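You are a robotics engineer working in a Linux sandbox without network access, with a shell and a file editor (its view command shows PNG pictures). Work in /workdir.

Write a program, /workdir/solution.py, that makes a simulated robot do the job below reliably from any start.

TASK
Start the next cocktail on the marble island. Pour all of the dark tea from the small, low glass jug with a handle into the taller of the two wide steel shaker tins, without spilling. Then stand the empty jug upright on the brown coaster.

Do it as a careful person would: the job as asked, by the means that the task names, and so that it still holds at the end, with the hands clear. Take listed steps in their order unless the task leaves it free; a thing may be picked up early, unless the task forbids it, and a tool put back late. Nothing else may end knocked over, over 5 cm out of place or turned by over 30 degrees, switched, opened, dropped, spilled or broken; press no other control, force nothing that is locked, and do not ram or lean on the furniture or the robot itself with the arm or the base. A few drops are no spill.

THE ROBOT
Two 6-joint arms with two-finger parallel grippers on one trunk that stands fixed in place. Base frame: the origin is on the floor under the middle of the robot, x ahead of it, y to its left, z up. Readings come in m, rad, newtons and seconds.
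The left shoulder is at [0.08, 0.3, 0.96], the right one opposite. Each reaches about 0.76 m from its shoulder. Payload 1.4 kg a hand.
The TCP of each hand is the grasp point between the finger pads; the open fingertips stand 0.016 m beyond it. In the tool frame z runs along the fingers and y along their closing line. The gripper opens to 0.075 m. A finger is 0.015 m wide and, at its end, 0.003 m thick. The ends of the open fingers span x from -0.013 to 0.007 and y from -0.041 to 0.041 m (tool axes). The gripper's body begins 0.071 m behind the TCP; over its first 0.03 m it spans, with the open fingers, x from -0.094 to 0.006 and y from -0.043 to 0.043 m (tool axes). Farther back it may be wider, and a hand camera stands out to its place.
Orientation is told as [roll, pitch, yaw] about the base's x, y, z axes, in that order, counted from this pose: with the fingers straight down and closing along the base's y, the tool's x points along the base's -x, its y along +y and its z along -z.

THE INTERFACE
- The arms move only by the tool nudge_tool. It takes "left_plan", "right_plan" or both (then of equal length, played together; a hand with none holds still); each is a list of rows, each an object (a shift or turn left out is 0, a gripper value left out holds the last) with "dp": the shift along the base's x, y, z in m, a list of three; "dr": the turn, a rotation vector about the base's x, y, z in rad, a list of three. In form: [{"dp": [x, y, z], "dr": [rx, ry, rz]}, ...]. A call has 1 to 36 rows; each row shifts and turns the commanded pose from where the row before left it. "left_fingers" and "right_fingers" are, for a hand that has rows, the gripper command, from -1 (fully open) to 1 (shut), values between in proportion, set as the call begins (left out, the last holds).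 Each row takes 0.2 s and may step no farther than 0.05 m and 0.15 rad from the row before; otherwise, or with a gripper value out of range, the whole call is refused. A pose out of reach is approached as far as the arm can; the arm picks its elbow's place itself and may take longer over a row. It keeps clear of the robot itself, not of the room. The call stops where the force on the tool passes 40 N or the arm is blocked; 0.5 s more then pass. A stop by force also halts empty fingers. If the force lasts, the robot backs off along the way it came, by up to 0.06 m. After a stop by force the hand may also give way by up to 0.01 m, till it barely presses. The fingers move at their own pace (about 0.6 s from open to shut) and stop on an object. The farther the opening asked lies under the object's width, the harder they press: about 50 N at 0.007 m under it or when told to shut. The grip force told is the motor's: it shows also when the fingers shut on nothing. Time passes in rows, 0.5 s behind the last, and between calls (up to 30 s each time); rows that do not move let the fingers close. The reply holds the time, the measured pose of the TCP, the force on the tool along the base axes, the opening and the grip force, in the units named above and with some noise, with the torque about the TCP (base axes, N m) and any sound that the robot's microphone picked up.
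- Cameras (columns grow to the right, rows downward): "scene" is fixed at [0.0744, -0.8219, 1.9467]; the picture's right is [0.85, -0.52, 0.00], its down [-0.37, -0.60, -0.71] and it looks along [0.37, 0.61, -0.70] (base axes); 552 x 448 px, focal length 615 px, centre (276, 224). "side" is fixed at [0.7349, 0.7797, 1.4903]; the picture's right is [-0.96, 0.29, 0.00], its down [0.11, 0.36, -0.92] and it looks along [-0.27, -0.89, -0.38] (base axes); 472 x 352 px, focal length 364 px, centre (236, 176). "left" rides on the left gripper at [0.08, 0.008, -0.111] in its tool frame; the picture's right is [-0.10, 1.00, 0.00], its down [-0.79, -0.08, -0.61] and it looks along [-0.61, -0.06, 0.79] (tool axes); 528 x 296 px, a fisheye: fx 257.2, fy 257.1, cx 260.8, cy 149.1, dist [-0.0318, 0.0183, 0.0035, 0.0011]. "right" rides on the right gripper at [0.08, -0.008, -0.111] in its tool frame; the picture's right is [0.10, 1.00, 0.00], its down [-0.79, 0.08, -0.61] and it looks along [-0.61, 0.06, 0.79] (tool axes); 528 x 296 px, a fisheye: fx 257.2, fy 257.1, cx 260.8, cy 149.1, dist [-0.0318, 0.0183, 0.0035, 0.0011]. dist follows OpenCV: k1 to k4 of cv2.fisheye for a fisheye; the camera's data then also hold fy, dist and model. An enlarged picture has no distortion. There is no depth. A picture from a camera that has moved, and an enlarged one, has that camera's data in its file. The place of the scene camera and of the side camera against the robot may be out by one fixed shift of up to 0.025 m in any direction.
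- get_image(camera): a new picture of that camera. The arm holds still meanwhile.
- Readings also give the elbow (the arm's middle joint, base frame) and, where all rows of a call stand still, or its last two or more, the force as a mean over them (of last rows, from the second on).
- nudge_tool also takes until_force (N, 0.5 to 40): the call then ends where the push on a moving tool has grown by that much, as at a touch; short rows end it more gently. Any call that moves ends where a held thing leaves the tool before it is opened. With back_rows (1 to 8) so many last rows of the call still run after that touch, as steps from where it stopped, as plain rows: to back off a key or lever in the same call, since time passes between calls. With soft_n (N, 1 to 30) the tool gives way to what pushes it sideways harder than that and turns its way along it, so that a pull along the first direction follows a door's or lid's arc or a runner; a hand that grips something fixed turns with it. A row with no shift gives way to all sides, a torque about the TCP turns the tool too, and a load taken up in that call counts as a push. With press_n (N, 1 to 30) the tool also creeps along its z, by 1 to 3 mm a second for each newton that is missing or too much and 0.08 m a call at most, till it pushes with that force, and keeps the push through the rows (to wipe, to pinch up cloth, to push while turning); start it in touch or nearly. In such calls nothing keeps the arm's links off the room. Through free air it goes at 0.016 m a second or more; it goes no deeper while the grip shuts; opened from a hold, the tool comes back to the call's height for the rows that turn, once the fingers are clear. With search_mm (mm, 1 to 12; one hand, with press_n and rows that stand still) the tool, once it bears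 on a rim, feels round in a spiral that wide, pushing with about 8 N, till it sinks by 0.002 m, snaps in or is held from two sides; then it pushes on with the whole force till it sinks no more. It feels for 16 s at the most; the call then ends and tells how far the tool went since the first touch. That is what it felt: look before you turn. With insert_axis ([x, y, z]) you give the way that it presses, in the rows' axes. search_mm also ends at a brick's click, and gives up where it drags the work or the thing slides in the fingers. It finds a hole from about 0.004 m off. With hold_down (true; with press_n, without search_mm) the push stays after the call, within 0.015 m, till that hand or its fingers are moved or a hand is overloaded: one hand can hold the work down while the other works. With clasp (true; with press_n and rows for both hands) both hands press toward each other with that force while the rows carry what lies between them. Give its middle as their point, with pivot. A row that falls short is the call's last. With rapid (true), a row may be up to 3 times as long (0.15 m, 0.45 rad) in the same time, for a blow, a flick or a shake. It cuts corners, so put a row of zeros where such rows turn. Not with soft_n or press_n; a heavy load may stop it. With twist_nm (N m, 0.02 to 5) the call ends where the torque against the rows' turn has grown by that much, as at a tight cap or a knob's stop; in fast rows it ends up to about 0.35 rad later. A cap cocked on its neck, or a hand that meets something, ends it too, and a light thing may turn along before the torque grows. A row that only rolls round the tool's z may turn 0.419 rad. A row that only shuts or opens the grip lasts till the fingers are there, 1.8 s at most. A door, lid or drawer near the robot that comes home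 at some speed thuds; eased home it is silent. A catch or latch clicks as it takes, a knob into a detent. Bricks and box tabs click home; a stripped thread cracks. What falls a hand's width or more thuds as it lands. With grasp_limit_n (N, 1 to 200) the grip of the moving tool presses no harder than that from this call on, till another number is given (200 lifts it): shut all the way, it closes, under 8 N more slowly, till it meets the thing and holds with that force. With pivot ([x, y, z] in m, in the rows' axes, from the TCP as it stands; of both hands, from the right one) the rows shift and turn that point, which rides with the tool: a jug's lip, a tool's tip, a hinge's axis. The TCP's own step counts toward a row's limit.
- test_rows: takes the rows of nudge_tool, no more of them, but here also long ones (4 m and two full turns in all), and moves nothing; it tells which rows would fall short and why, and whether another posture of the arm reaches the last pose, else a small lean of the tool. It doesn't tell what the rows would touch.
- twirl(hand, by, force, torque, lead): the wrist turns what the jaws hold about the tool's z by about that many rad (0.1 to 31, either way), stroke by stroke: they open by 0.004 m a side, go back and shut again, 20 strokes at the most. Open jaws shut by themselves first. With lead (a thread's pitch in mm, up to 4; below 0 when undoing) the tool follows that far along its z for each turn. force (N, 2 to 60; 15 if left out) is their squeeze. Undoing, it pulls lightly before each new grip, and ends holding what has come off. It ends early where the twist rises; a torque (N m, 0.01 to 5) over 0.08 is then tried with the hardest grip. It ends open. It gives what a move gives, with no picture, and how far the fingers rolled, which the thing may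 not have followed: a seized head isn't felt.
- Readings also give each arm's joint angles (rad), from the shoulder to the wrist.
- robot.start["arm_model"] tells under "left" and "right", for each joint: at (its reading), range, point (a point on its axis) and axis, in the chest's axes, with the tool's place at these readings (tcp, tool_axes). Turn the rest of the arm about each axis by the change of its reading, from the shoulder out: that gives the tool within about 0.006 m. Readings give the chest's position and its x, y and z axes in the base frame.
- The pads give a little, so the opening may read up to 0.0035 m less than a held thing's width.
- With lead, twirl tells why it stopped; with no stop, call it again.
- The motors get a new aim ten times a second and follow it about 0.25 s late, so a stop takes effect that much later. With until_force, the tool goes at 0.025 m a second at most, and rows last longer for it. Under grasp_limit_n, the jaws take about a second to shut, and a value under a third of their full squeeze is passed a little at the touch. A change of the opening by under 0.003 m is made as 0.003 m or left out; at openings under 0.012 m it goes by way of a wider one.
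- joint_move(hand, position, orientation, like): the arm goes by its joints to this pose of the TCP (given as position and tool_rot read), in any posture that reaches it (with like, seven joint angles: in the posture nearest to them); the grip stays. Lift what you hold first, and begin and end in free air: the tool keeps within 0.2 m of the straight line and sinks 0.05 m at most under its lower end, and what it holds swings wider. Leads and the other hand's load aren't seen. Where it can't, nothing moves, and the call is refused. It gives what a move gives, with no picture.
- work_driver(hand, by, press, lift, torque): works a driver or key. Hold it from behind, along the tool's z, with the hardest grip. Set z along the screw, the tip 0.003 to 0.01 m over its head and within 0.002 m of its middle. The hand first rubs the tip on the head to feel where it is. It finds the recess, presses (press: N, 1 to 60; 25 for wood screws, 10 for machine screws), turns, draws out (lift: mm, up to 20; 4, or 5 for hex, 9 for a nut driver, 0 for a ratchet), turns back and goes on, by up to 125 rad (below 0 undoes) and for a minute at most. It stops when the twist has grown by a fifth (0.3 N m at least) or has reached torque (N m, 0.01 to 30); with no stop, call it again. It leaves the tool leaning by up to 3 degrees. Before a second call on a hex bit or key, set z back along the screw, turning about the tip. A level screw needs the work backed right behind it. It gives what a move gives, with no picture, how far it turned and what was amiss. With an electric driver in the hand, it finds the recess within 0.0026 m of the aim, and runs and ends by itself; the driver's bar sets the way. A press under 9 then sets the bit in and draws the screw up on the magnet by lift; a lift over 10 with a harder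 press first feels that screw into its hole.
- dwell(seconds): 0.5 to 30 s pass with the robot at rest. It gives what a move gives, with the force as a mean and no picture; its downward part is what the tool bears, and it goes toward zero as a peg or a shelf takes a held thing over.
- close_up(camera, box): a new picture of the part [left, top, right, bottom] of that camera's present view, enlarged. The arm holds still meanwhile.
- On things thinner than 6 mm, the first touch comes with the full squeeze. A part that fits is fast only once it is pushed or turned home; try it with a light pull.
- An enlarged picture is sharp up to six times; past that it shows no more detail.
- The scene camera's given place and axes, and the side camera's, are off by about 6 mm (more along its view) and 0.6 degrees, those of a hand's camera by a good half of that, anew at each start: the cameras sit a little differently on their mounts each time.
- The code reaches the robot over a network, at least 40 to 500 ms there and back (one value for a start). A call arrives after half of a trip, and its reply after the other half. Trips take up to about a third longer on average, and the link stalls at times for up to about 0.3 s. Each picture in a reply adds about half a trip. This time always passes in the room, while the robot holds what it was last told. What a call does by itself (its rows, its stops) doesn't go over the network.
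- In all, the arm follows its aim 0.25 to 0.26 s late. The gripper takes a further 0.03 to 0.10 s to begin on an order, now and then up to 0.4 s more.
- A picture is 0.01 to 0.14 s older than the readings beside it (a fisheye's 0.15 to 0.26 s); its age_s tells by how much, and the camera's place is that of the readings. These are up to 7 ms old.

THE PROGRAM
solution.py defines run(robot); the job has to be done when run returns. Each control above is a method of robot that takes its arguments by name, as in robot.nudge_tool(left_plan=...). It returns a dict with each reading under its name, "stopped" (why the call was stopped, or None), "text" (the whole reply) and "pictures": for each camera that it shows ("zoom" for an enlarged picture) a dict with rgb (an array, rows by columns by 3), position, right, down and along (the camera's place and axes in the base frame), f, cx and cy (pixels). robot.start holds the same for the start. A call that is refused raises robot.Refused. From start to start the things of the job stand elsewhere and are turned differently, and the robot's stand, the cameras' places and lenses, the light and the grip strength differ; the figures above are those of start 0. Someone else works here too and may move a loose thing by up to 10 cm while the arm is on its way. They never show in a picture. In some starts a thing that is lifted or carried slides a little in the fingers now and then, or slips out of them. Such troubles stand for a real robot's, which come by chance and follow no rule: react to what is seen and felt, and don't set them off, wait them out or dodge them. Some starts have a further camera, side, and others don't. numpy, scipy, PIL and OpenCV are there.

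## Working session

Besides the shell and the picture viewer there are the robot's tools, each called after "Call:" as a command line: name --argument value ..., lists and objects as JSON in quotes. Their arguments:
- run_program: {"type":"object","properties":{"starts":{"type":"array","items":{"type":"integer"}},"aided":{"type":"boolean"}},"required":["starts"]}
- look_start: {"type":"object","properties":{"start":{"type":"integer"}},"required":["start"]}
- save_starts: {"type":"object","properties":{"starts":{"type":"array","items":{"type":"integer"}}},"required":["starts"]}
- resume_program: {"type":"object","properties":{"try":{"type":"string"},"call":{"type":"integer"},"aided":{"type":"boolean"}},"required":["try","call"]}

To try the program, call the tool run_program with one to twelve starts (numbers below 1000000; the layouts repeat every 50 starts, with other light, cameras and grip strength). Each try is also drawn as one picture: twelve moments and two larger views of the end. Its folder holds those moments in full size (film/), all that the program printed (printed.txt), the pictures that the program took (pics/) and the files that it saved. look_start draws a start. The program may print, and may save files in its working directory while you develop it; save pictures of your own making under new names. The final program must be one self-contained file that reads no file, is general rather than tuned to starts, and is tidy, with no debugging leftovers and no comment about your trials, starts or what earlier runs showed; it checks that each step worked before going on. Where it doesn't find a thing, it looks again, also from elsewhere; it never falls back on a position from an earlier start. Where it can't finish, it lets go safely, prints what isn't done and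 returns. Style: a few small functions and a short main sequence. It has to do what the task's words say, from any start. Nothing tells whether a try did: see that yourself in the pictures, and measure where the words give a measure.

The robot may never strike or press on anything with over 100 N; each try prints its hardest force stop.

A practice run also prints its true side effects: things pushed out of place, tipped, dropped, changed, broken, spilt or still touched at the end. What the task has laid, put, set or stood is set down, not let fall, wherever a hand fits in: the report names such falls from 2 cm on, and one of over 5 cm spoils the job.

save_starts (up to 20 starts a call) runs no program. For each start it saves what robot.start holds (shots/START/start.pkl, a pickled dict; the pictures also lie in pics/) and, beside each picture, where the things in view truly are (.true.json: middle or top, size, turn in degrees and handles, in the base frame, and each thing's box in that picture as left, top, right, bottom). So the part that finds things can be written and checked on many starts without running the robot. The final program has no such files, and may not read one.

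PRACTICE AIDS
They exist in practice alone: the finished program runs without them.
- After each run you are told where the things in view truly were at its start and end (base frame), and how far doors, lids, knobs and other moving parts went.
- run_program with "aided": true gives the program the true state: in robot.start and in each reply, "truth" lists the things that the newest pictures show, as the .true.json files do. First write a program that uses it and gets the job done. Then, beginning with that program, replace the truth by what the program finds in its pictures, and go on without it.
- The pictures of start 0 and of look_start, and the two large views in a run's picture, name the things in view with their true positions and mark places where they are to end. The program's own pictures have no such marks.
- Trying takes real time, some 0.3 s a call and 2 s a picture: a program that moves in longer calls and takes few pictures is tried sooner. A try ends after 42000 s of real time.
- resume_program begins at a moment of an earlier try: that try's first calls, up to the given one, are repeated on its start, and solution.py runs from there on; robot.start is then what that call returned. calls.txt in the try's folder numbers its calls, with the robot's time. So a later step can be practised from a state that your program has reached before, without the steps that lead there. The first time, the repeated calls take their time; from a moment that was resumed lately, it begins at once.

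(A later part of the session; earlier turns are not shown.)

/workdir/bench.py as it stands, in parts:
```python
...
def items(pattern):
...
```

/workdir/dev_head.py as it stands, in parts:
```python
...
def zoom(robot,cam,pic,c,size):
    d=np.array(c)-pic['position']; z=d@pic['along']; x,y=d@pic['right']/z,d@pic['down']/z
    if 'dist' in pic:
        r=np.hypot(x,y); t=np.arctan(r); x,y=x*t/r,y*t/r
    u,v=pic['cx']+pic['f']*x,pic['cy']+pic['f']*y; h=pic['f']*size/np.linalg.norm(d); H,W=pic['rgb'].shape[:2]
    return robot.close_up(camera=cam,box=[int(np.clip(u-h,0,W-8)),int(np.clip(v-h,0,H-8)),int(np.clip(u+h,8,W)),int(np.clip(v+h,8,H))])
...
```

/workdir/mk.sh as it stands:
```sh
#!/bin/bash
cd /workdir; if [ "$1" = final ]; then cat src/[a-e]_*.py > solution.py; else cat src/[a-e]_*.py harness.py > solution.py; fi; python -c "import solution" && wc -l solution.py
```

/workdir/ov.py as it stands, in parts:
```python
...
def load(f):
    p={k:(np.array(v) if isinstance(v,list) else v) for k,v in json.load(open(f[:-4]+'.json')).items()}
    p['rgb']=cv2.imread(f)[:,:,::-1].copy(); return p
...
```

View /workdir/v/final_check.png

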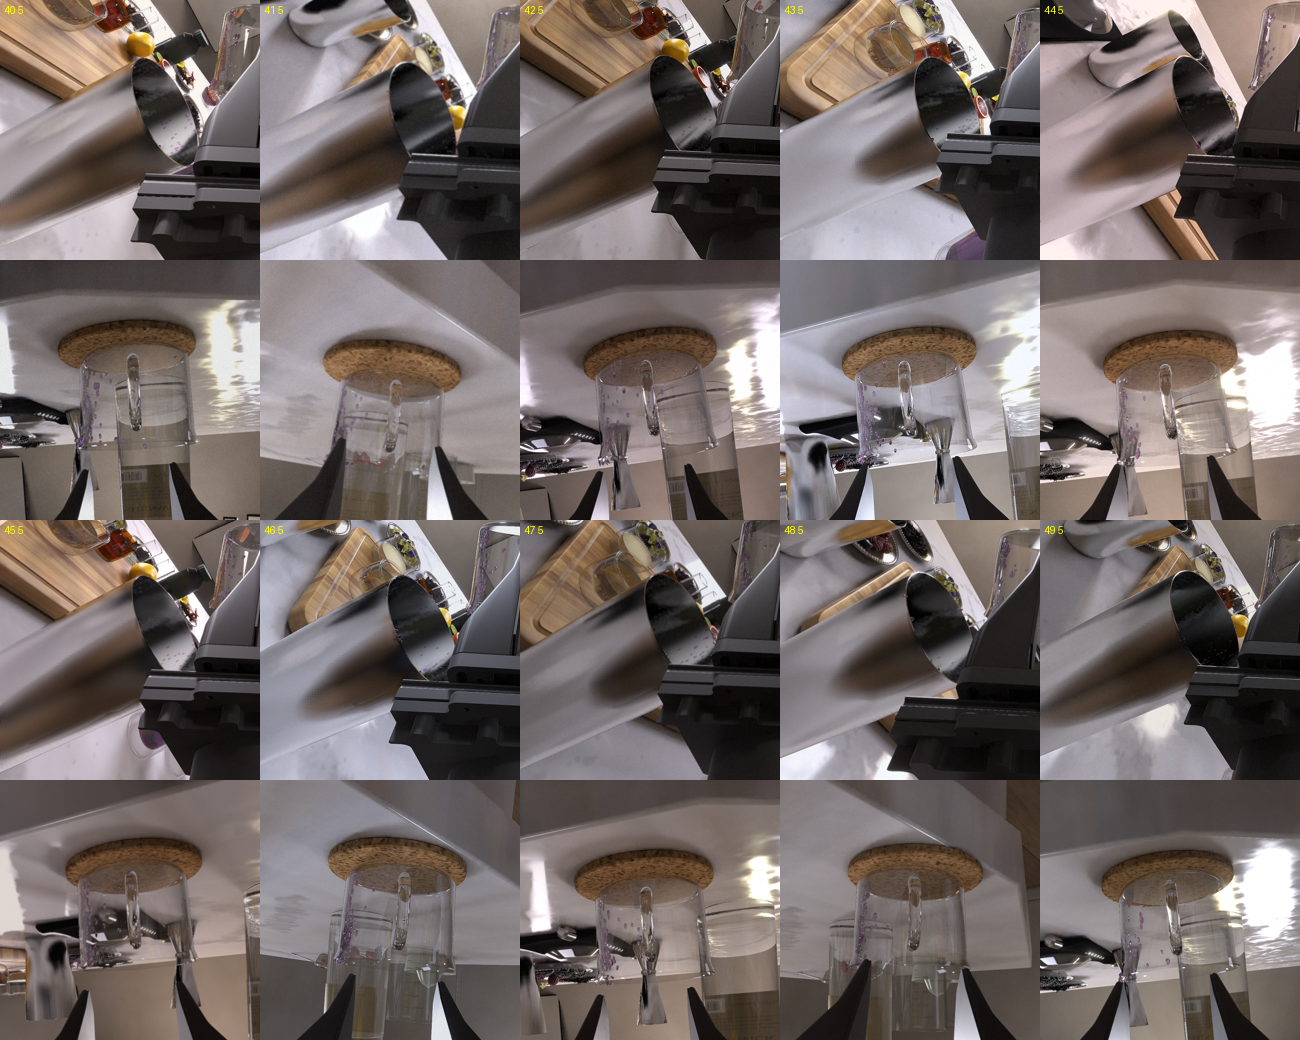

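```bash
cd /workdir; python - <<'E'
from PIL import Image, ImageDraw
import glob, numpy as np
M=Image.new('RGB',(1400,900)); D=ImageDraw.Draw(M)
for k,s in enumerate(range(40,50)):
    f=sorted(glob.glob(f'runs/049_start{s}/film/*.png'))[-1]; im=Image.open(f).convert('RGB')
    M.paste(im.resize((280,227)),(280*(k%5),227*(k//5))); D.text((280*(k%5)+4,227*(k//5)+14),str(s),fill='yellow')
for k,s in enumerate((43,45)):
    f=sorted(glob.glob(f'runs/049_start{s}/film/*.png'))[-1]; im=Image.open(f).convert('RGB')
    M.paste(im.resize((550,446)),(150+550*k,454)); D.text((154+550*k,470),str(s),fill='yellow')
M.save('v/final_ends.png')
ends={40:(.594,.244,-7,.606,.238),41:(.548,.183,43,.55,.181),42:(.547,.267,-7,.561,.268),43:(.584,.228,-8,.596,.229),44:(.551,.307,-1,.562,.309),45:(.591,.175,-15,.606,.173),46:(.464,.169,47,.475,.176),47:(.549,.227,-8,.554,.224),48:(.51,.236,48,.516,.247),49:(.517,.309,-1,.534,.306)}
print({s:round(1000*np.hypot(x+.01*np.cos(np.radians(a))-u,y+.01*np.sin(np.radians(a))-v)) for s,(x,y,a,u,v) in ends.items()})
E
```

```text
{40: 5, 41: 10, 42: 5, 43: 3, 44: 2, 45: 5, 46: 4, 47: 5, 48: 4, 49: 8}
```

View /workdir/v/final_ends.png

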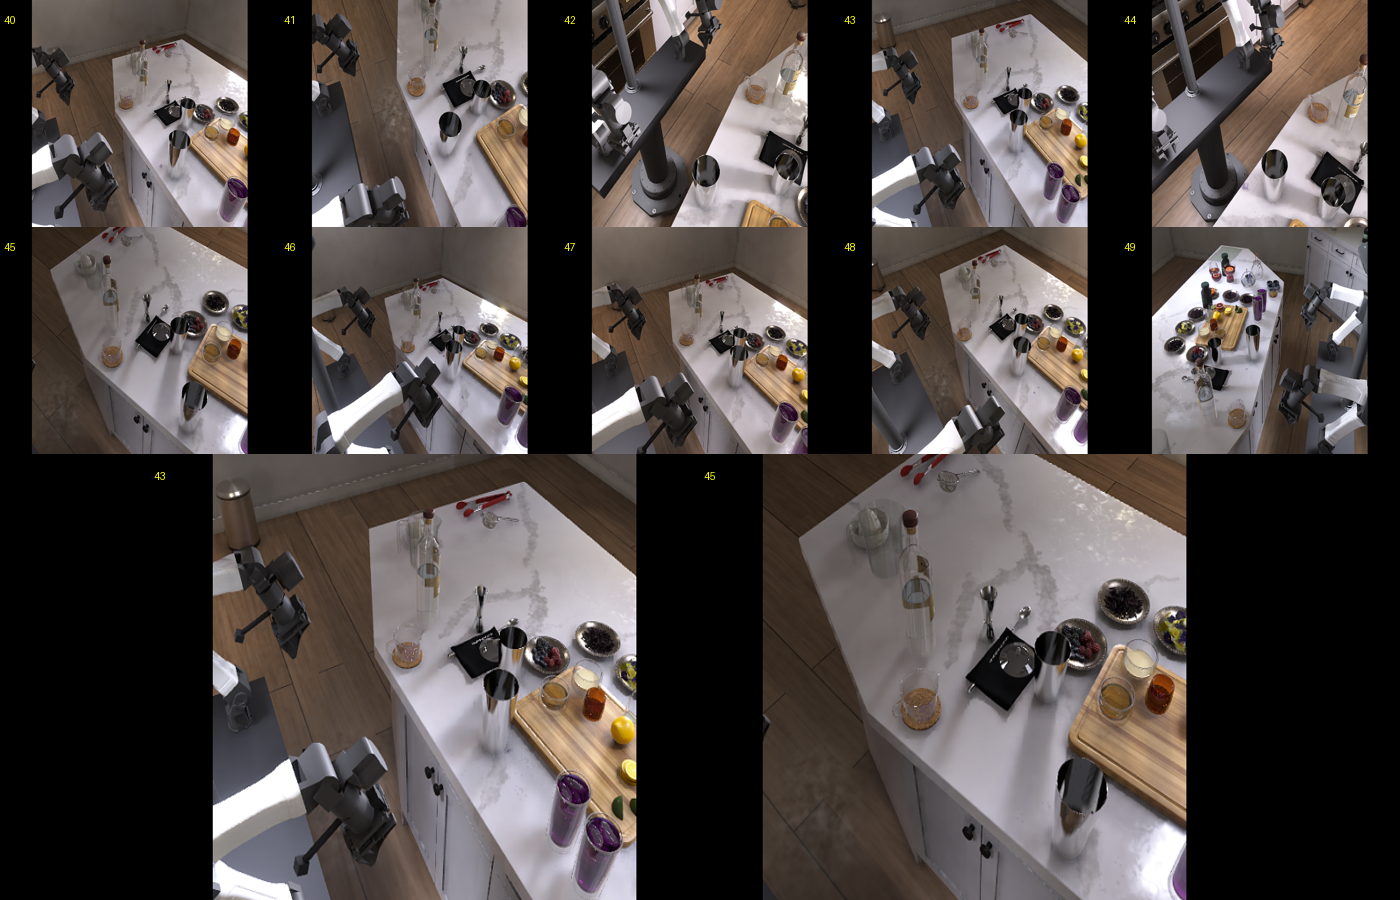

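```bash
cd /workdir; python - <<'E'
from PIL import Image
import glob
fs=sorted(glob.glob('runs/049_start44/film/*.png')); a=Image.open(fs[0]).convert('RGB'); b=Image.open(fs[-1]).convert('RGB'); w,h=b.size; print(w,h,fs[-1])
box=(int(.33*w),int(.62*h),int(.63*w),int(.95*h))
M=Image.new('RGB',(1000,560)); M.paste(a.crop(box).resize((500,560),Image.LANCZOS),(0,0)); M.paste(b.crop(box).resize((500,560),Image.LANCZOS),(500,0)); M.save('v/final_44.png')
E
cmp solution.py final_v1.py && tail -18 solution.py
```

```text
640 400 runs/049_start44/film/11_337s.png
        self.stand_on_coaster(hand)
        self.withdraw()


def run(robot):
    job = Job(robot)
    steps = {"pouring the tea into the tall tin": job.pour, "standing the jug on the coaster": job.land}
    for _ in range(10):
        try:
            for name, step in list(steps.items()):
                step()
                del steps[name]
            return
        except (Trouble, robot.Refused) as trouble:
            print(f"Trouble while {name}: {trouble}.")
            with suppress(Trouble, robot.Refused):
                job.withdraw()
    print("Not done:", " and ".join(steps))
```

View /workdir/v/final_44.png

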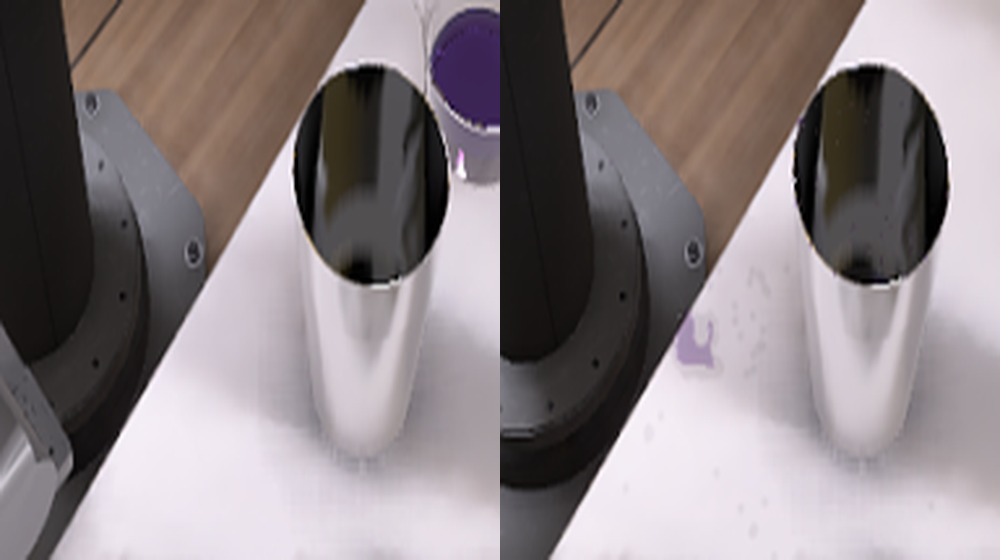

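```bash
cd /workdir; ./mk.sh; cat t35.py | head -30; python - <<'E'
from PIL import Image, ImageDraw
import glob, json
fs=sorted(glob.glob('runs/049_start44/pics/*zoom.png'),key=lambda f:int(f.split('/')[-1].split('_')[0]))
js=[json.load(open(f[:-3]+'json')) for f in fs]
pour=[i for i,j in enumerate(js) if j['position'][2]<1.45 and j['position'][0]>0.15 and abs(j['right'][2])>0.6]
M=Image.new('RGB',(1320,330))
for k,i in enumerate((pour[0]-2,pour[0],pour[1],pour[2])): M.paste(Image.open(fs[i]).convert('RGB').resize((330,330)),(330*k,0))
M.save('v/m.png')
E
```

```text
1294 solution.py
import re,glob,sys,numpy as np
A=[]
for f in sorted(sum((glob.glob(f'runs/{p}/text.txt') for p in sys.argv[1:]),[])):
    t=open(f).read()
    st=re.findall(r'stage (\d+) (\[.*?\]) lag (\[.*?\])',t)[:5]
    if len(st)==5:
        print(f.split('/')[1][4:].ljust(8),' '.join(f"{a:>3}{str(eval(b)).replace(' ',''):14}" for a,b,c in st))
        A.append([[int(a),*eval(b),*eval(c)] for a,b,c in st])
A=np.array(A,float); np.set_printoptions(precision=1,suppress=True,linewidth=150)
print(A.mean(0)); print(A.std(0))
```

View /workdir/v/m.png

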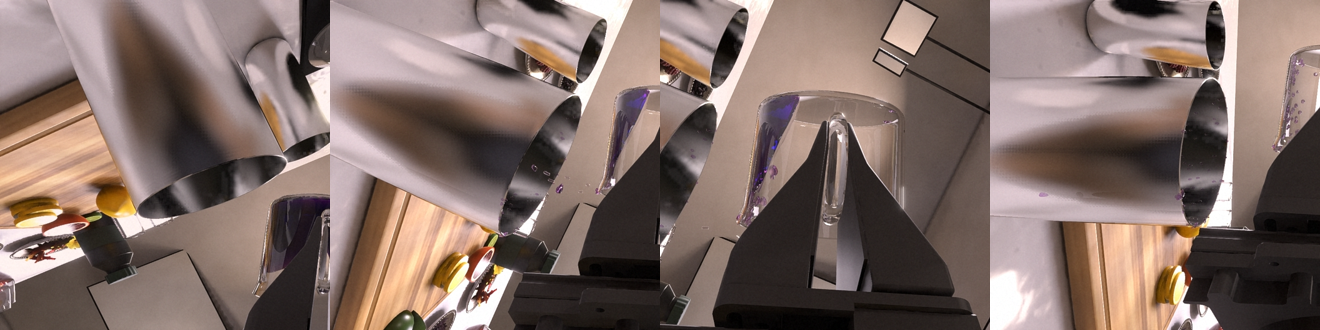

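Call:
run_program --starts '[44]' --aided true

```text
start 44: the program ran to its end; ended at 341 s after 180 calls; force stops 0; side effects: none; picture: runs/050_start44/film.png
truly, at the start (base frame, m): small glass jug middle [0.571, 0.076, 0.948], turned -5.0 degrees; large shaker tin middle [0.605, -0.082, 1.003], turned 126.0 degrees; coaster middle [0.562, 0.309, 0.918], turned 97.0 degrees; tall cocktail glass middle [0.65, -0.423, 0.994], turned 90.0 degrees; ice cube middle [0.635, -0.417, 1.054], turned 71.0 degrees; vodka bottle middle [0.68, 0.343, 1.067], turned 82.0 degrees; ice cube middle [0.665, -0.414, 1.055], turned -56.0 degrees; tall cocktail glass middle [0.646, -0.522, 0.994], turned 90.0 degrees; ice cube middle [0.636, -0.515, 1.055], turned 70.0 degrees; ice cube middle [0.661, -0.523, 1.057], turned -94.0 degrees; long bar spoon middle [0.807, 0.173, 0.921], turned -175.0 degrees; black napkin middle [0.778, 0.126, 0.917], its own corners [[0.871, 0.06, 0.916], [0.872, 0.066, 0.917], [0.864, 0.064, 0.918], [0.864, 0.066, 0.919]], 26% lying open; steel jigger middle [0.814, 0.222, 0.976], turned 90.0 degrees; wooden cork stopper middle [0.68, 0.343, 1.219], turned 82.0 degrees; lime wedge middle [0.808, -0.441, 0.95], turned -130.0 degrees
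truly, at the end (base frame, m): small glass jug middle [0.549, 0.306, 0.954], turned -1.0 degrees; large shaker tin middle [0.605, -0.082, 1.003], turned 126.0 degrees; coaster middle [0.562, 0.309, 0.918], turned 97.0 degrees; ice cube middle [0.635, -0.417, 1.054], turned 71.0 degrees; tall cocktail glass middle [0.65, -0.423, 0.994], turned 90.0 degrees; ice cube middle [0.665, -0.414, 1.055], turned -56.0 degrees; vodka bottle middle [0.68, 0.343, 1.067], turned 82.0 degrees; ice cube middle [0.636, -0.515, 1.055], turned 70.0 degrees
truly, parts that move: island barware drawer slides from 0 (shut) to 400 (open) mm: 0 at the start, 0 to 0 on the way, 0 at the end
```

```bash
cd /workdir; cp final_v1.py solution.py; export OMP_NUM_THREADS=1; python t35.py '050*' | head -1; python t35.py '045*' '047*' '048*' | tail -10; grep -E 'pourplan|stage|grip|right tall' runs/050_start44/text.txt | cut -c11-105 | sed 's/, /,/g' | head -20; grep -h pourplan runs/04[2-8]*/text.txt | awk '{print $NF}' | sort -n | uniq -c | tr '\n' ';'
```

```text
start44   23[0,3,-6]        30[0,3,-19]       71[3,0,-1]        91[-4,3,12]      120[-3,0,10]     
[[ 22.3  -4.7   1.5  -9.2  -0.9   0.2  -3.3]
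 [ 29.8   0.1   2.5 -16.    4.    1.3 -10. ]
 [ 70.    6.1   1.8  -1.3   7.7   1.    1.8]
 [ 90.8  -1.3   3.1  12.6   1.8   0.6  13. ]
 [120.6  -1.1   1.8  11.1   1.9   0.1  10.6]]
[[1.3 2.6 4.5 5.8 1.9 1.5 3.1]
 [0.8 2.2 2.2 5.6 1.9 1.1 4.6]
 [0.9 4.7 3.4 5.3 1.6 1.4 4.3]
 [0.7 3.6 2.  4.3 1.6 1.3 3.9]
 [0.9 4.7 3.2 4.2 1.4 0.9 2.9]]
  #22 grip q0.16 [5,-2,3] rot [-0.0,9.0,-1.0] gap 0.0064 true tilt 17 z 1.113 p 299 tea 0.1
  #24 right tall tin s13 q0.33  -guess [-2,2,3] -true [13,21,3] 
  #25 grip q0.14 [6,-2,2] rot [-1.0,7.0,-0.0] gap 0.0064 true tilt 6 z 1.11 p 370 tea 0.16
  pourplan -6 lean [-2.0,-3.0] short 10
  #27 right tall tin s8 q0.28  -guess [-1,-5,-2] -true [15,14,-2] 
   stage 23 [0,3,-6] lag [1,-1,-5]
  #28 grip q0.16 [6,-1,4] rot [-0.0,9.0,-0.0] gap 0.0064 true tilt 23 z 1.109 p 487 tea 0.1
  #29 right tall tin s8 q0.29  -guess [0,1,1] -true [16,20,1] 
   stage 30 [0,3,-19] lag [4,2,-12]
  #30 grip q0.14 [5,-1,3] rot [-0.0,8.0,0.0] gap 0.0064 true tilt 30 z 1.093 p 495 tea 0.15
  #31 right tall tin s8 q0.27  -guess [-1,0,2] -true [14,19,2] 
   stage 71 [3,0,-1] lag [6,2,4]
  #32 grip q0.14 [6,0,1] rot [-0.0,5.0,0.0] gap 0.0063 true tilt 71 z 1.093 p 516 tea 0.09
  #33 right tall tin s8 q0.30  -guess [0,-2,0] -true [16,17,0] 
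   stage 91 [-4,3,12] lag [1,2,13]
  #34 grip q0.15 [5,-1,1] rot [-1.0,6.0,0.0] gap 0.0063 true tilt 91 z 1.115 p 527 tea 0.00
  #35 right tall tin s8 q0.23  -guess [-1,0,-2] -true [15,18,-2] 
   stage 120 [-3,0,10] lag [2,0,10]
  #36 grip q0.14 [3,-2,1] rot [-0.0,4.0,-0.0] gap 0.0063 true tilt 11 z 1.12 p 732 tea -0.0
  #47 grip q0.16 [1,2,2] rot [-0.0,3.0,0.0] gap 0.0062 true tilt 1 z 0.936 p 46 tea -0.01
     39 10;      1 15;      2 16;      1 26;      4 29;      1 33;
```

```bash
cd /workdir && cmp solution.py final_v1.py && echo same && wc -l solution.py && python -m py_compile solution.py && grep -nE "open\(|pickle|truth|imwrite|\.save\(|np\.load|start [0-9]+|trial" solution.py | head
```

```text
same
1186 solution.py
```

```bash
cd /workdir && ls && tail -n 120 solution.py
```

```text
__pycache__
aided_main.py
bench.py
brief.py
collect_main.py
dev_head.py
dv.py
e1.py
e2.py
e3.py
ed.py
exp1.py
exp2.py
exp3.py
exp4.py
feas.py
feas2.py
final_v1.py
fit0.py
harness.py
kin.py
lay.py
mk.sh
mont.py
ov.py
pics
runs
shots
show.py
solution.py
src
src_v1
src_v2
src_v3
src_v4
src_v5
src_v6
start0
survey_main.py
t1.py
t10.py
t11.py
t12.py
t13.py
t14.py
t15.py
t16.py
t17.py
t18.py
t19.py
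t2.py
t20.py
t21.py
t22.py
t23.py
t24.py
t25.py
t26.py
t27.py
t28.py
t29.py
t3.py
t30.py
t31.py
t32.py
t33.py
t34.py
t35.py
t36.py
t37.py
t38.py
t39.py
t4.py
t40.py
t41.py
t42.py
t43.py
t44.py
t45.py
t46.py
t5.py
t6.py
t7.py
t8.py
t9.py
tplan.py
v
        sight = self.sight
        self.take_with_both(hand, helper)
        hand.partner, way_back = helper, [hand.pose]
        try:
            for goal in plan_lift(hand, helper, self.origin, sight.at[TIN], sight.posts(TIN)) @ hand.grip:
                hand.settle(goal, 0.015)
                way_back.insert(0, hand.pose)
                if hand.miss(goal) > 0.04:
                    raise Trouble("the hands could not raise the jug")
            sight.check_grip(hand)
            if has_slid(hand.grip):
                raise Trouble("the jug slid in the fingers as it was lifted")
        except Trouble:
            hand.grip = helper.grip = None
            hand.lower_along(way_back)
            raise
        finally:
            hand.partner = None
        helper.let_go(gap=0.022, back=0.0)
        helper.move(drawn_in(helper, helper.pose, 0.1), helper.rest)

    def tip(self, hand):
        """Tip the jug over the tin in stages, with a look at both before each, and bring it upright again."""
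        def go_through(poses, **pace):
            hand.move(*as_read(hand, tin, poses @ hand.grip), **pace)

        sight, tin = self.sight, self.sight.at[TIN]
        jugs, spare = plan_pour(hand, tin, sight.posts(TIN))
        if spare < -0.012:
            raise Trouble("the tin is out of reach for pouring")
        go_through(jugs[:3], speed=0.06, turn_speed=0.3)
        sight.search(TIN, sight.fixed)
        if apart(sight.at[TIN], tin) < 0.03:
            sight.at[TIN] = tin
            if sight.track(hand, TIN, 1.5 * FINE, MOUTH):
                for stage in (jugs[2:4], jugs[4:8], jugs[8:10], jugs[10:]):
                    sight.check_grip(hand)
                    go_through(stage, speed=0.04, turn_speed=0.22, correct=0.7)
                    sight.track(hand, TIN, 1.5 * FINE, MOUTH)
                hand.wait(2)
                go_through(jugs[11:1:-1], turn_speed=0.5, correct=0)
        go_through(jugs[:1], turn_speed=0.5)

    def pour(self):
        """Empty the jug into the tall tin."""
        hand, sight = self.right, self.sight
        self.lift(hand, self.left)
        for _ in range(4):
            self.approach(hand, TIN, lambda tin: beside(hand, tin) @ hand.grip, MOUTH)
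            sight.check_grip(hand)
            if has_slid(hand.grip):
                raise Trouble("the jug has slid in the fingers")
            self.tip(hand)
            hand.travel(beside(hand, sight.at[TIN]) @ hand.grip, sight.posts(TIN))
            hand.wait()
            jug = sight.check_grip(hand)
            if not shows_tea(sight.picture, jug):
                return
        raise Trouble("there is still tea in the jug")

    def landing(self, hand, coaster):
        """The jug's pose on the coaster for this hand."""
        place, spare = plan_landing(hand, coaster, self.sight.posts(TIN))
        if spare < -0.004:
            raise Trouble(f"the {hand.name} hand does not reach the coaster")
        return place

    def stand_on_coaster(self, hand):
        """Look at the coaster from close by, set the held jug down on it, and see that it stands there."""
        def viewpoint(coaster):
            pose = shifted(self.landing(hand, coaster) @ levelled(hand.grip), droop(hand.grip) * UP)
            return drawn_back(pose, 0.07, 0.055) if hand is self.right else shifted(pose, (0, -0.11, 0.025))

        sight = self.sight
        self.approach(hand, COASTER, viewpoint, COASTER_HEIGHT * UP)
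        sight.check_grip(hand)
        hand.settle(viewpoint(sight.at[COASTER]), 0.008)
        self.put(hand, self.landing(hand, sight.at[COASTER]))
        hand.wait()
        jug, jug_seen = sight.measure(hand.name, JUG, sight.at[JUG], NEAR)
        coaster, coaster_seen = sight.measure(hand.name, COASTER, sight.at[COASTER], NEAR)
        if not jug_seen or apart(jug, coaster if coaster_seen else sight.at[COASTER]) > 0.022:
            raise Trouble("the jug is not seen on the middle of the coaster")

    def land(self):
        """Stand the jug on the coaster, by way of the left hand if the right one does not reach it well."""
        def left_risk(jugs, posts):
            return hold_risk(self.left, jugs, HANDLE_GRIP, posts)

        hand, sight = self.right, self.sight
        if hand.grip is not None:
            sight.search(COASTER, sight.fixed)
            self.origin = self.next_move(self.origin, left_risk, holder=hand)[2]
        if hand.grip is not None and plan_landing(hand, sight.at[COASTER], sight.posts(TIN))[1] > 0.012:
            self.carry_over(hand, sight.at[COASTER])
        else:
            hand = self.left
            self.survey()
            if apart(sight.at[JUG], sight.at[COASTER]) < 0.018:
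                return
            self.bring_within_reach(left_risk)
            self.pick_up(hand)
        self.stand_on_coaster(hand)
        self.withdraw()


def run(robot):
    job = Job(robot)
    steps = {"pouring the tea into the tall tin": job.pour, "standing the jug on the coaster": job.land}
    for _ in range(10):
        try:
            for name, step in list(steps.items()):
                step()
                del steps[name]
            return
        except (Trouble, robot.Refused) as trouble:
            print(f"Trouble while {name}: {trouble}.")
            with suppress(Trouble, robot.Refused):
                job.withdraw()
    print("Not done:", " and ".join(steps))
```

Call:
run_program --starts '[144,121]' --aided false

```text
start 144: the program ran to its end; ended at 312 s after 183 calls; force stops 0; side effects: none; picture: runs/051_start144/film.png
truly, at the start (base frame, m): small glass jug middle [0.571, 0.076, 0.948], turned -5.0 degrees; large shaker tin middle [0.605, -0.082, 1.003], turned 126.0 degrees; coaster middle [0.562, 0.309, 0.918], turned 97.0 degrees; tall cocktail glass middle [0.65, -0.423, 0.994], turned 90.0 degrees; ice cube middle [0.635, -0.417, 1.054], turned 71.0 degrees; vodka bottle middle [0.68, 0.343, 1.067], turned 82.0 degrees; tall cocktail glass middle [0.646, -0.522, 0.994], turned 90.0 degrees; long bar spoon middle [0.807, 0.173, 0.921], turned -175.0 degrees; black napkin middle [0.778, 0.126, 0.917], its own corners [[0.871, 0.06, 0.916], [0.872, 0.066, 0.917], [0.864, 0.064, 0.918], [0.864, 0.066, 0.919]], 26% lying open; steel jigger middle [0.814, 0.222, 0.976], turned 90.0 degrees; wooden cork stopper middle [0.68, 0.343, 1.219], turned 82.0 degrees; lime wedge middle [0.808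, -0.441, 0.95], turned -130.0 degrees
truly, at the end (base frame, m): small glass jug middle [0.547, 0.305, 0.954], turned 4.0 degrees; large shaker tin middle [0.605, -0.082, 1.003], turned 126.0 degrees; coaster middle [0.562, 0.309, 0.918], turned 97.0 degrees; ice cube middle [0.635, -0.417, 1.054], turned 71.0 degrees; tall cocktail glass middle [0.65, -0.423, 0.994], turned 90.0 degrees; vodka bottle middle [0.68, 0.343, 1.067], turned 82.0 degrees
truly, parts that move: island barware drawer slides from 0 (shut) to 400 (open) mm: 0 at the start, 0 to 0 on the way, 0 at the end

start 121: the program ran to its end; ended at 407 s after 213 calls; force stops 0; side effects: none; picture: runs/051_start121/film.png
truly, at the start (base frame, m): small glass jug middle [0.545, -0.017, 0.948], turned 126.0 degrees; large shaker tin middle [0.555, -0.17, 1.003], turned 163.0 degrees; coaster middle [0.47, 0.217, 0.918], turned -10.0 degrees; tall cocktail glass middle [0.6, -0.423, 0.994], turned 90.0 degrees; ice cube middle [0.585, -0.417, 1.054], turned 71.0 degrees; vodka bottle middle [0.63, 0.343, 1.067], turned 82.0 degrees; ice cube middle [0.615, -0.414, 1.055], turned -56.0 degrees; tall cocktail glass middle [0.596, -0.522, 0.994], turned 90.0 degrees; ice cube middle [0.586, -0.515, 1.055], turned 70.0 degrees; long bar spoon middle [0.757, 0.173, 0.921], turned -175.0 degrees
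truly, at the end (base frame, m): small glass jug middle [0.464, 0.212, 0.954], turned 52.0 degrees; large shaker tin middle [0.555, -0.17, 1.003], turned 163.0 degrees; coaster middle [0.47, 0.217, 0.918], turned -10.0 degrees; ice cube middle [0.585, -0.417, 1.054], turned 71.0 degrees; tall cocktail glass middle [0.6, -0.423, 0.994], turned 90.0 degrees; vodka bottle middle [0.63, 0.343, 1.067], turned 82.0 degrees; ice cube middle [0.615, -0.414, 1.055], turned -56.0 degrees; ice cube middle [0.586, -0.515, 1.055], turned 70.0 degrees; tall cocktail glass middle [0.596, -0.522, 0.994], turned 90.0 degrees; wooden cork stopper middle [0.63, 0.343, 1.219], turned 82.0 degrees
truly, parts that move: island barware drawer slides from 0 (shut) to 400 (open) mm: 0 at the start, 0 to 0 on the way, 0 at the end
Trouble while pouring the tea into the tall tin: the jug has twisted in the pinch, which leaves no room at the handle.
```

View /workdir/runs/051_start144/film.png

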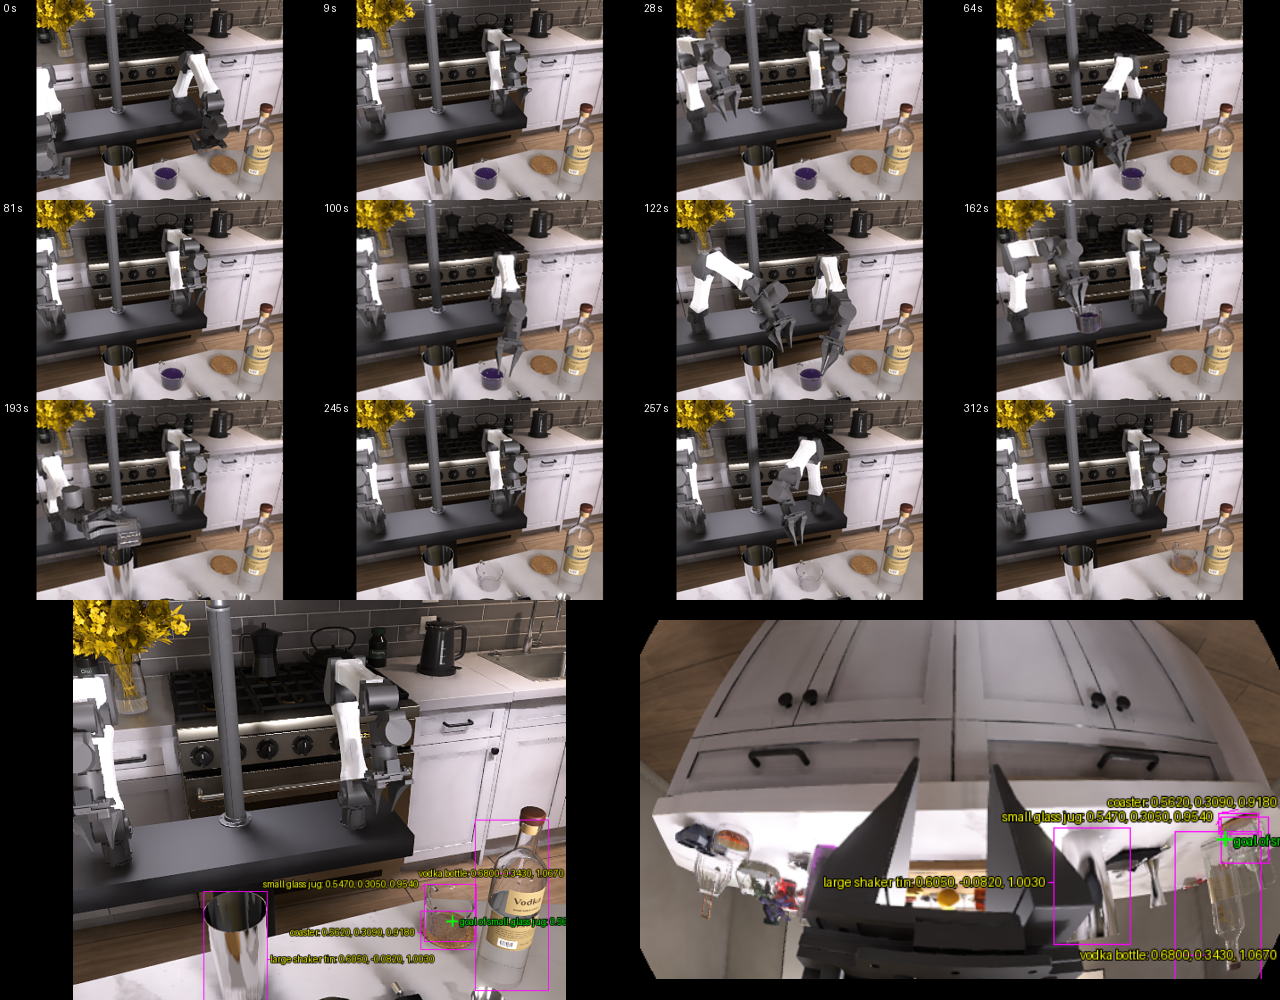

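View /workdir/runs/051_start121/film.png

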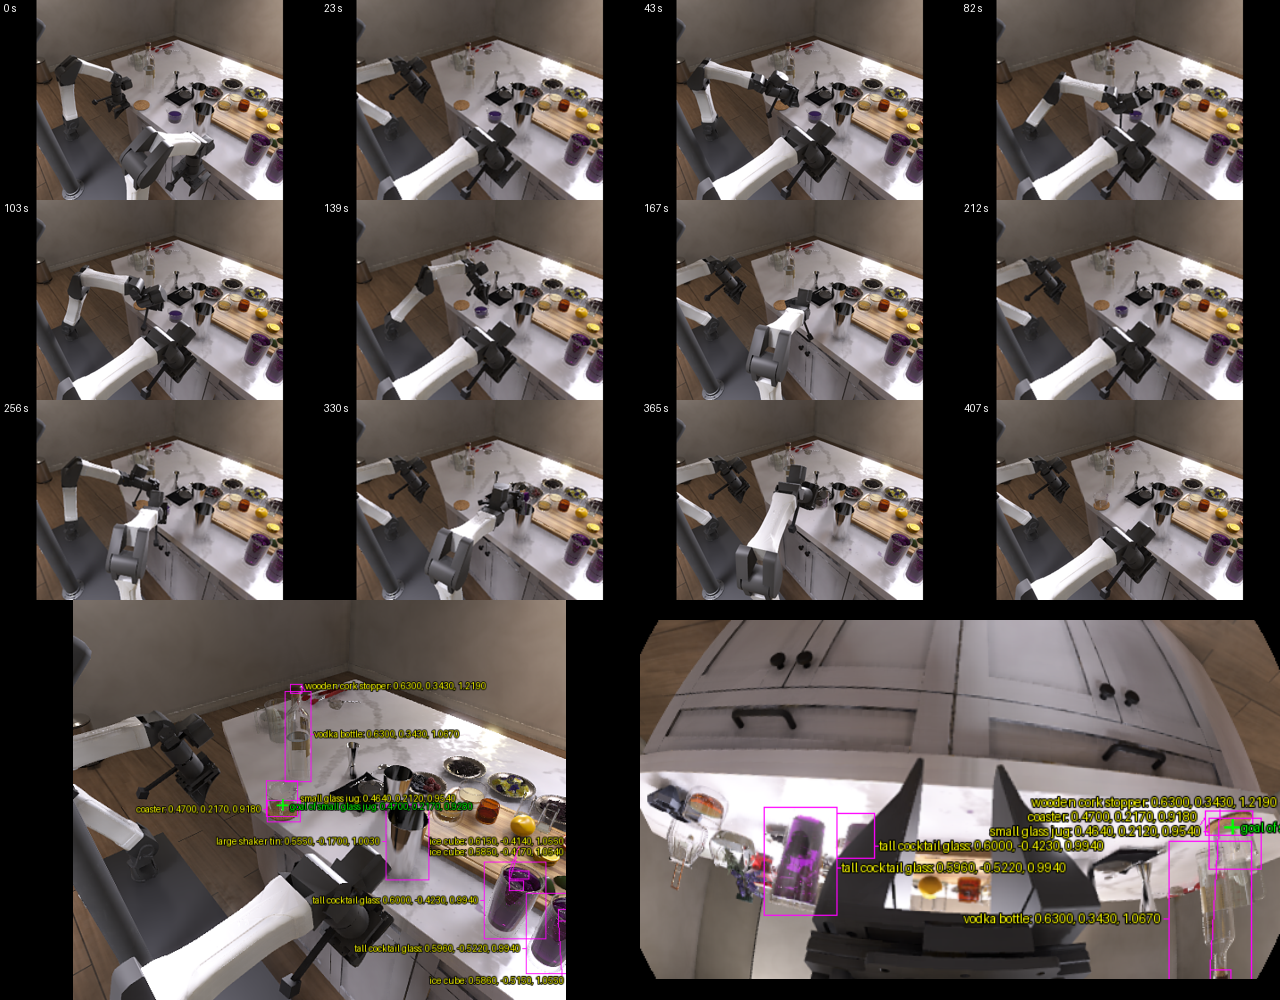

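```bash
cd /workdir && ls runs/051_start144/film runs/051_start121/film; ls runs/051_start144/pics | tail -n 30; cat runs/051_start144/printed.txt runs/051_start121/printed.txt; for d in runs/049_*; do echo "== $d"; cat $d/printed.txt; done
```

```text
runs/051_start121/film:
00_0s.png
01_23s.png
02_43s.png
03_82s.png
04_103s.png
05_139s.png
06_167s.png
07_212s.png
08_256s.png
09_330s.png
10_365s.png
11_407s.png

runs/051_start144/film:
00_0s.png
01_9s.png
02_28s.png
03_64s.png
04_81s.png
05_100s.png
06_122s.png
07_162s.png
08_193s.png
09_245s.png
10_257s.png
11_312s.png
164_scene.json
164_scene.png
165_zoom.json
165_zoom.png
166_scene.json
166_scene.png
167_zoom.json
167_zoom.png
168_scene.json
168_scene.png
169_zoom.json
169_zoom.png
172_zoom.json
172_zoom.png
173_scene.json
173_scene.png
174_zoom.json
174_zoom.png
177_zoom.json
177_zoom.png
186_zoom.json
186_zoom.png
189_zoom.json
189_zoom.png
190_zoom.json
190_zoom.png
207_zoom.json
207_zoom.png
208_zoom.json
208_zoom.png
Trouble while pouring the tea into the tall tin: the jug has twisted in the pinch, which leaves no room at the handle.
== runs/049_start40
== runs/049_start41
== runs/049_start42
Trouble while pouring the tea into the tall tin: the jug slipped out of the left hand.
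Trouble while pouring the tea into the tall tin: the jug slipped out of the left hand.
== runs/049_start43
Trouble while pouring the tea into the tall tin: the jug slipped out of the left hand.
== runs/049_start44
== runs/049_start45
Trouble while pouring the tea into the tall tin: the jug slipped out of the left hand.
Trouble while pouring the tea into the tall tin: the jug slipped out of the left hand.
Trouble while pouring the tea into the tall tin: the jug slipped out of the left hand.
== runs/049_start46
== runs/049_start47
Trouble while standing the jug on the coaster: the right hand does not reach the coaster.
== runs/049_start48
== runs/049_start49
Trouble while pouring the tea into the tall tin: the jug stands badly for this grip.
```

```bash
cd /workdir && python - <<'E'
from PIL import Image
import glob
out=Image.new('RGB',(1650,900))
for r,s in enumerate((144,121)):
    d=f'runs/051_start{s}'
    z=sorted(glob.glob(d+'/pics/*_zoom.png'))
    sc=sorted(glob.glob(d+'/pics/*_scene.png'))
    f=sorted(glob.glob(d+'/film/*.png'))[-1]
    print(z[-2],sc[-1],f,Image.open(f).size)
    out.paste(Image.open(z[-2]).convert('RGB').resize((550,450)),(0,450*r))
    im=Image.open(sc[-1]).convert('RGB'); out.paste(im.resize((550,450)),(550,450*r))
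    im=Image.open(f).convert('RGB'); w,h=im.size
    box=(int(.15*w),int(.6*h),int(.65*w),h) if s==144 else (int(.35*w),int(.35*h),int(.8*w),int(.8*h))
    out.paste(im.crop(box).resize((550,450),Image.LANCZOS),(1100,450*r))
out.save('v/end_051.png')
E
cmp solution.py final_v1.py && echo same
```

```text
runs/051_start144/pics/207_zoom.png runs/051_start144/pics/173_scene.png runs/051_start144/film/11_312s.png (640, 400)
runs/051_start121/pics/241_zoom.png runs/051_start121/pics/219_scene.png runs/051_start121/film/11_407s.png (640, 400)
same
```

View /workdir/v/end_051.png

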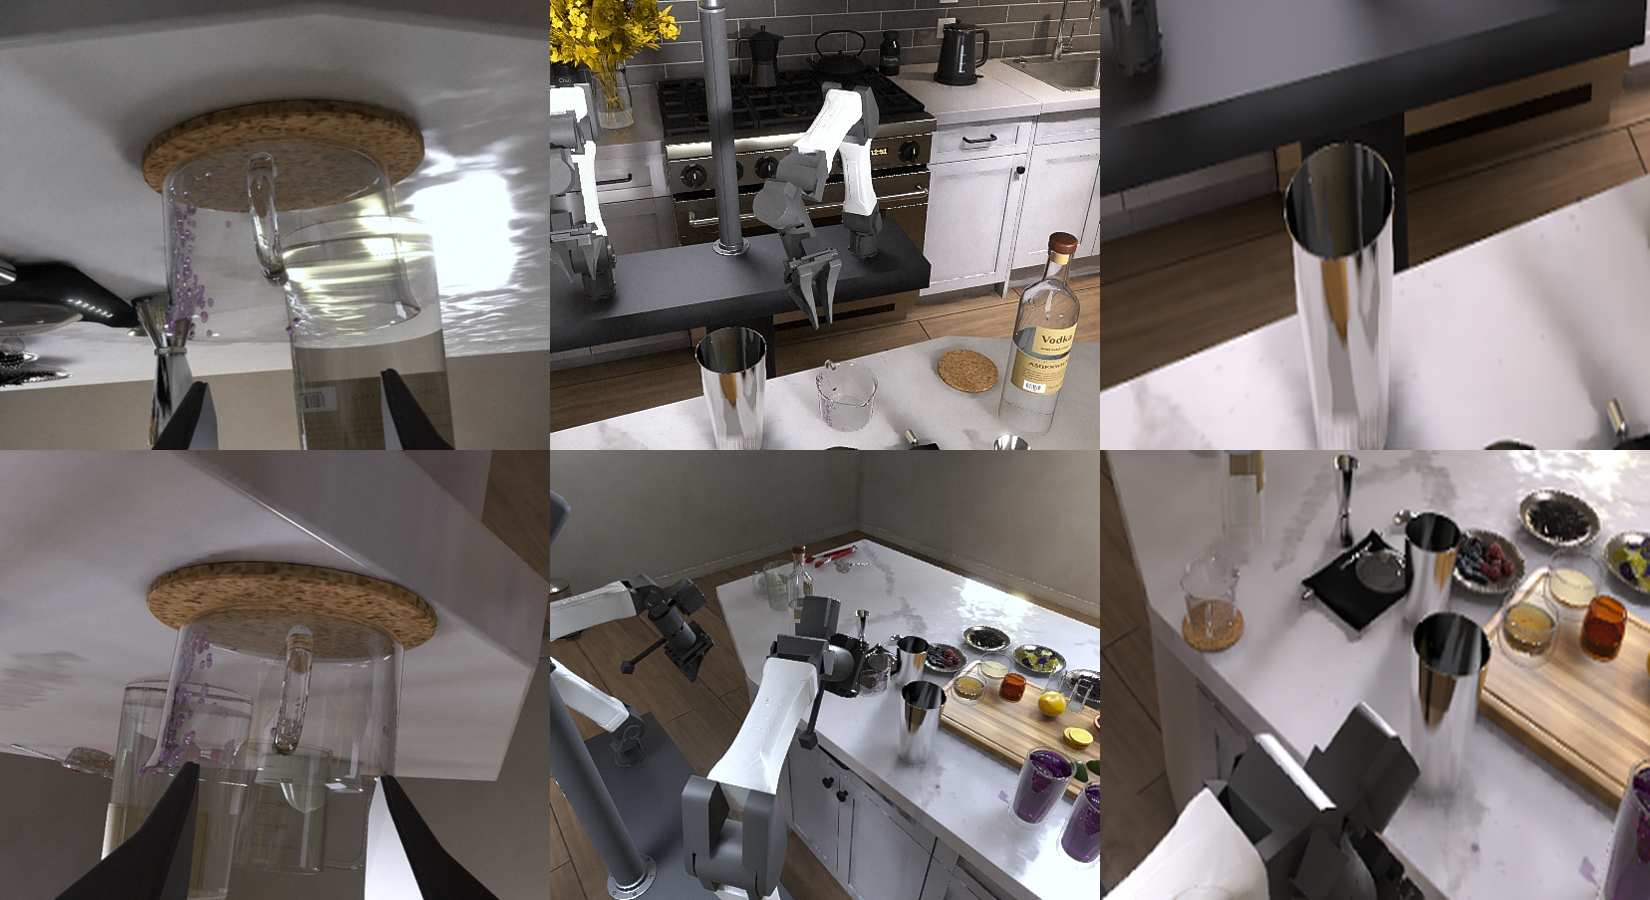

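```bash
cd /workdir && python - <<'E'
from PIL import Image
import glob
out=Image.new('RGB',(1400,600))
f=sorted(glob.glob('runs/051_start121/film/*.png'))
for i,p in enumerate((f[1],f[-1])):
    im=Image.open(p).convert('RGB')
    out.paste(im.crop((360,200,570,380)).resize((700,600),Image.LANCZOS),(700*i,0))
out.save('v/marks_121.png')
E
```

```text
(no output)
```

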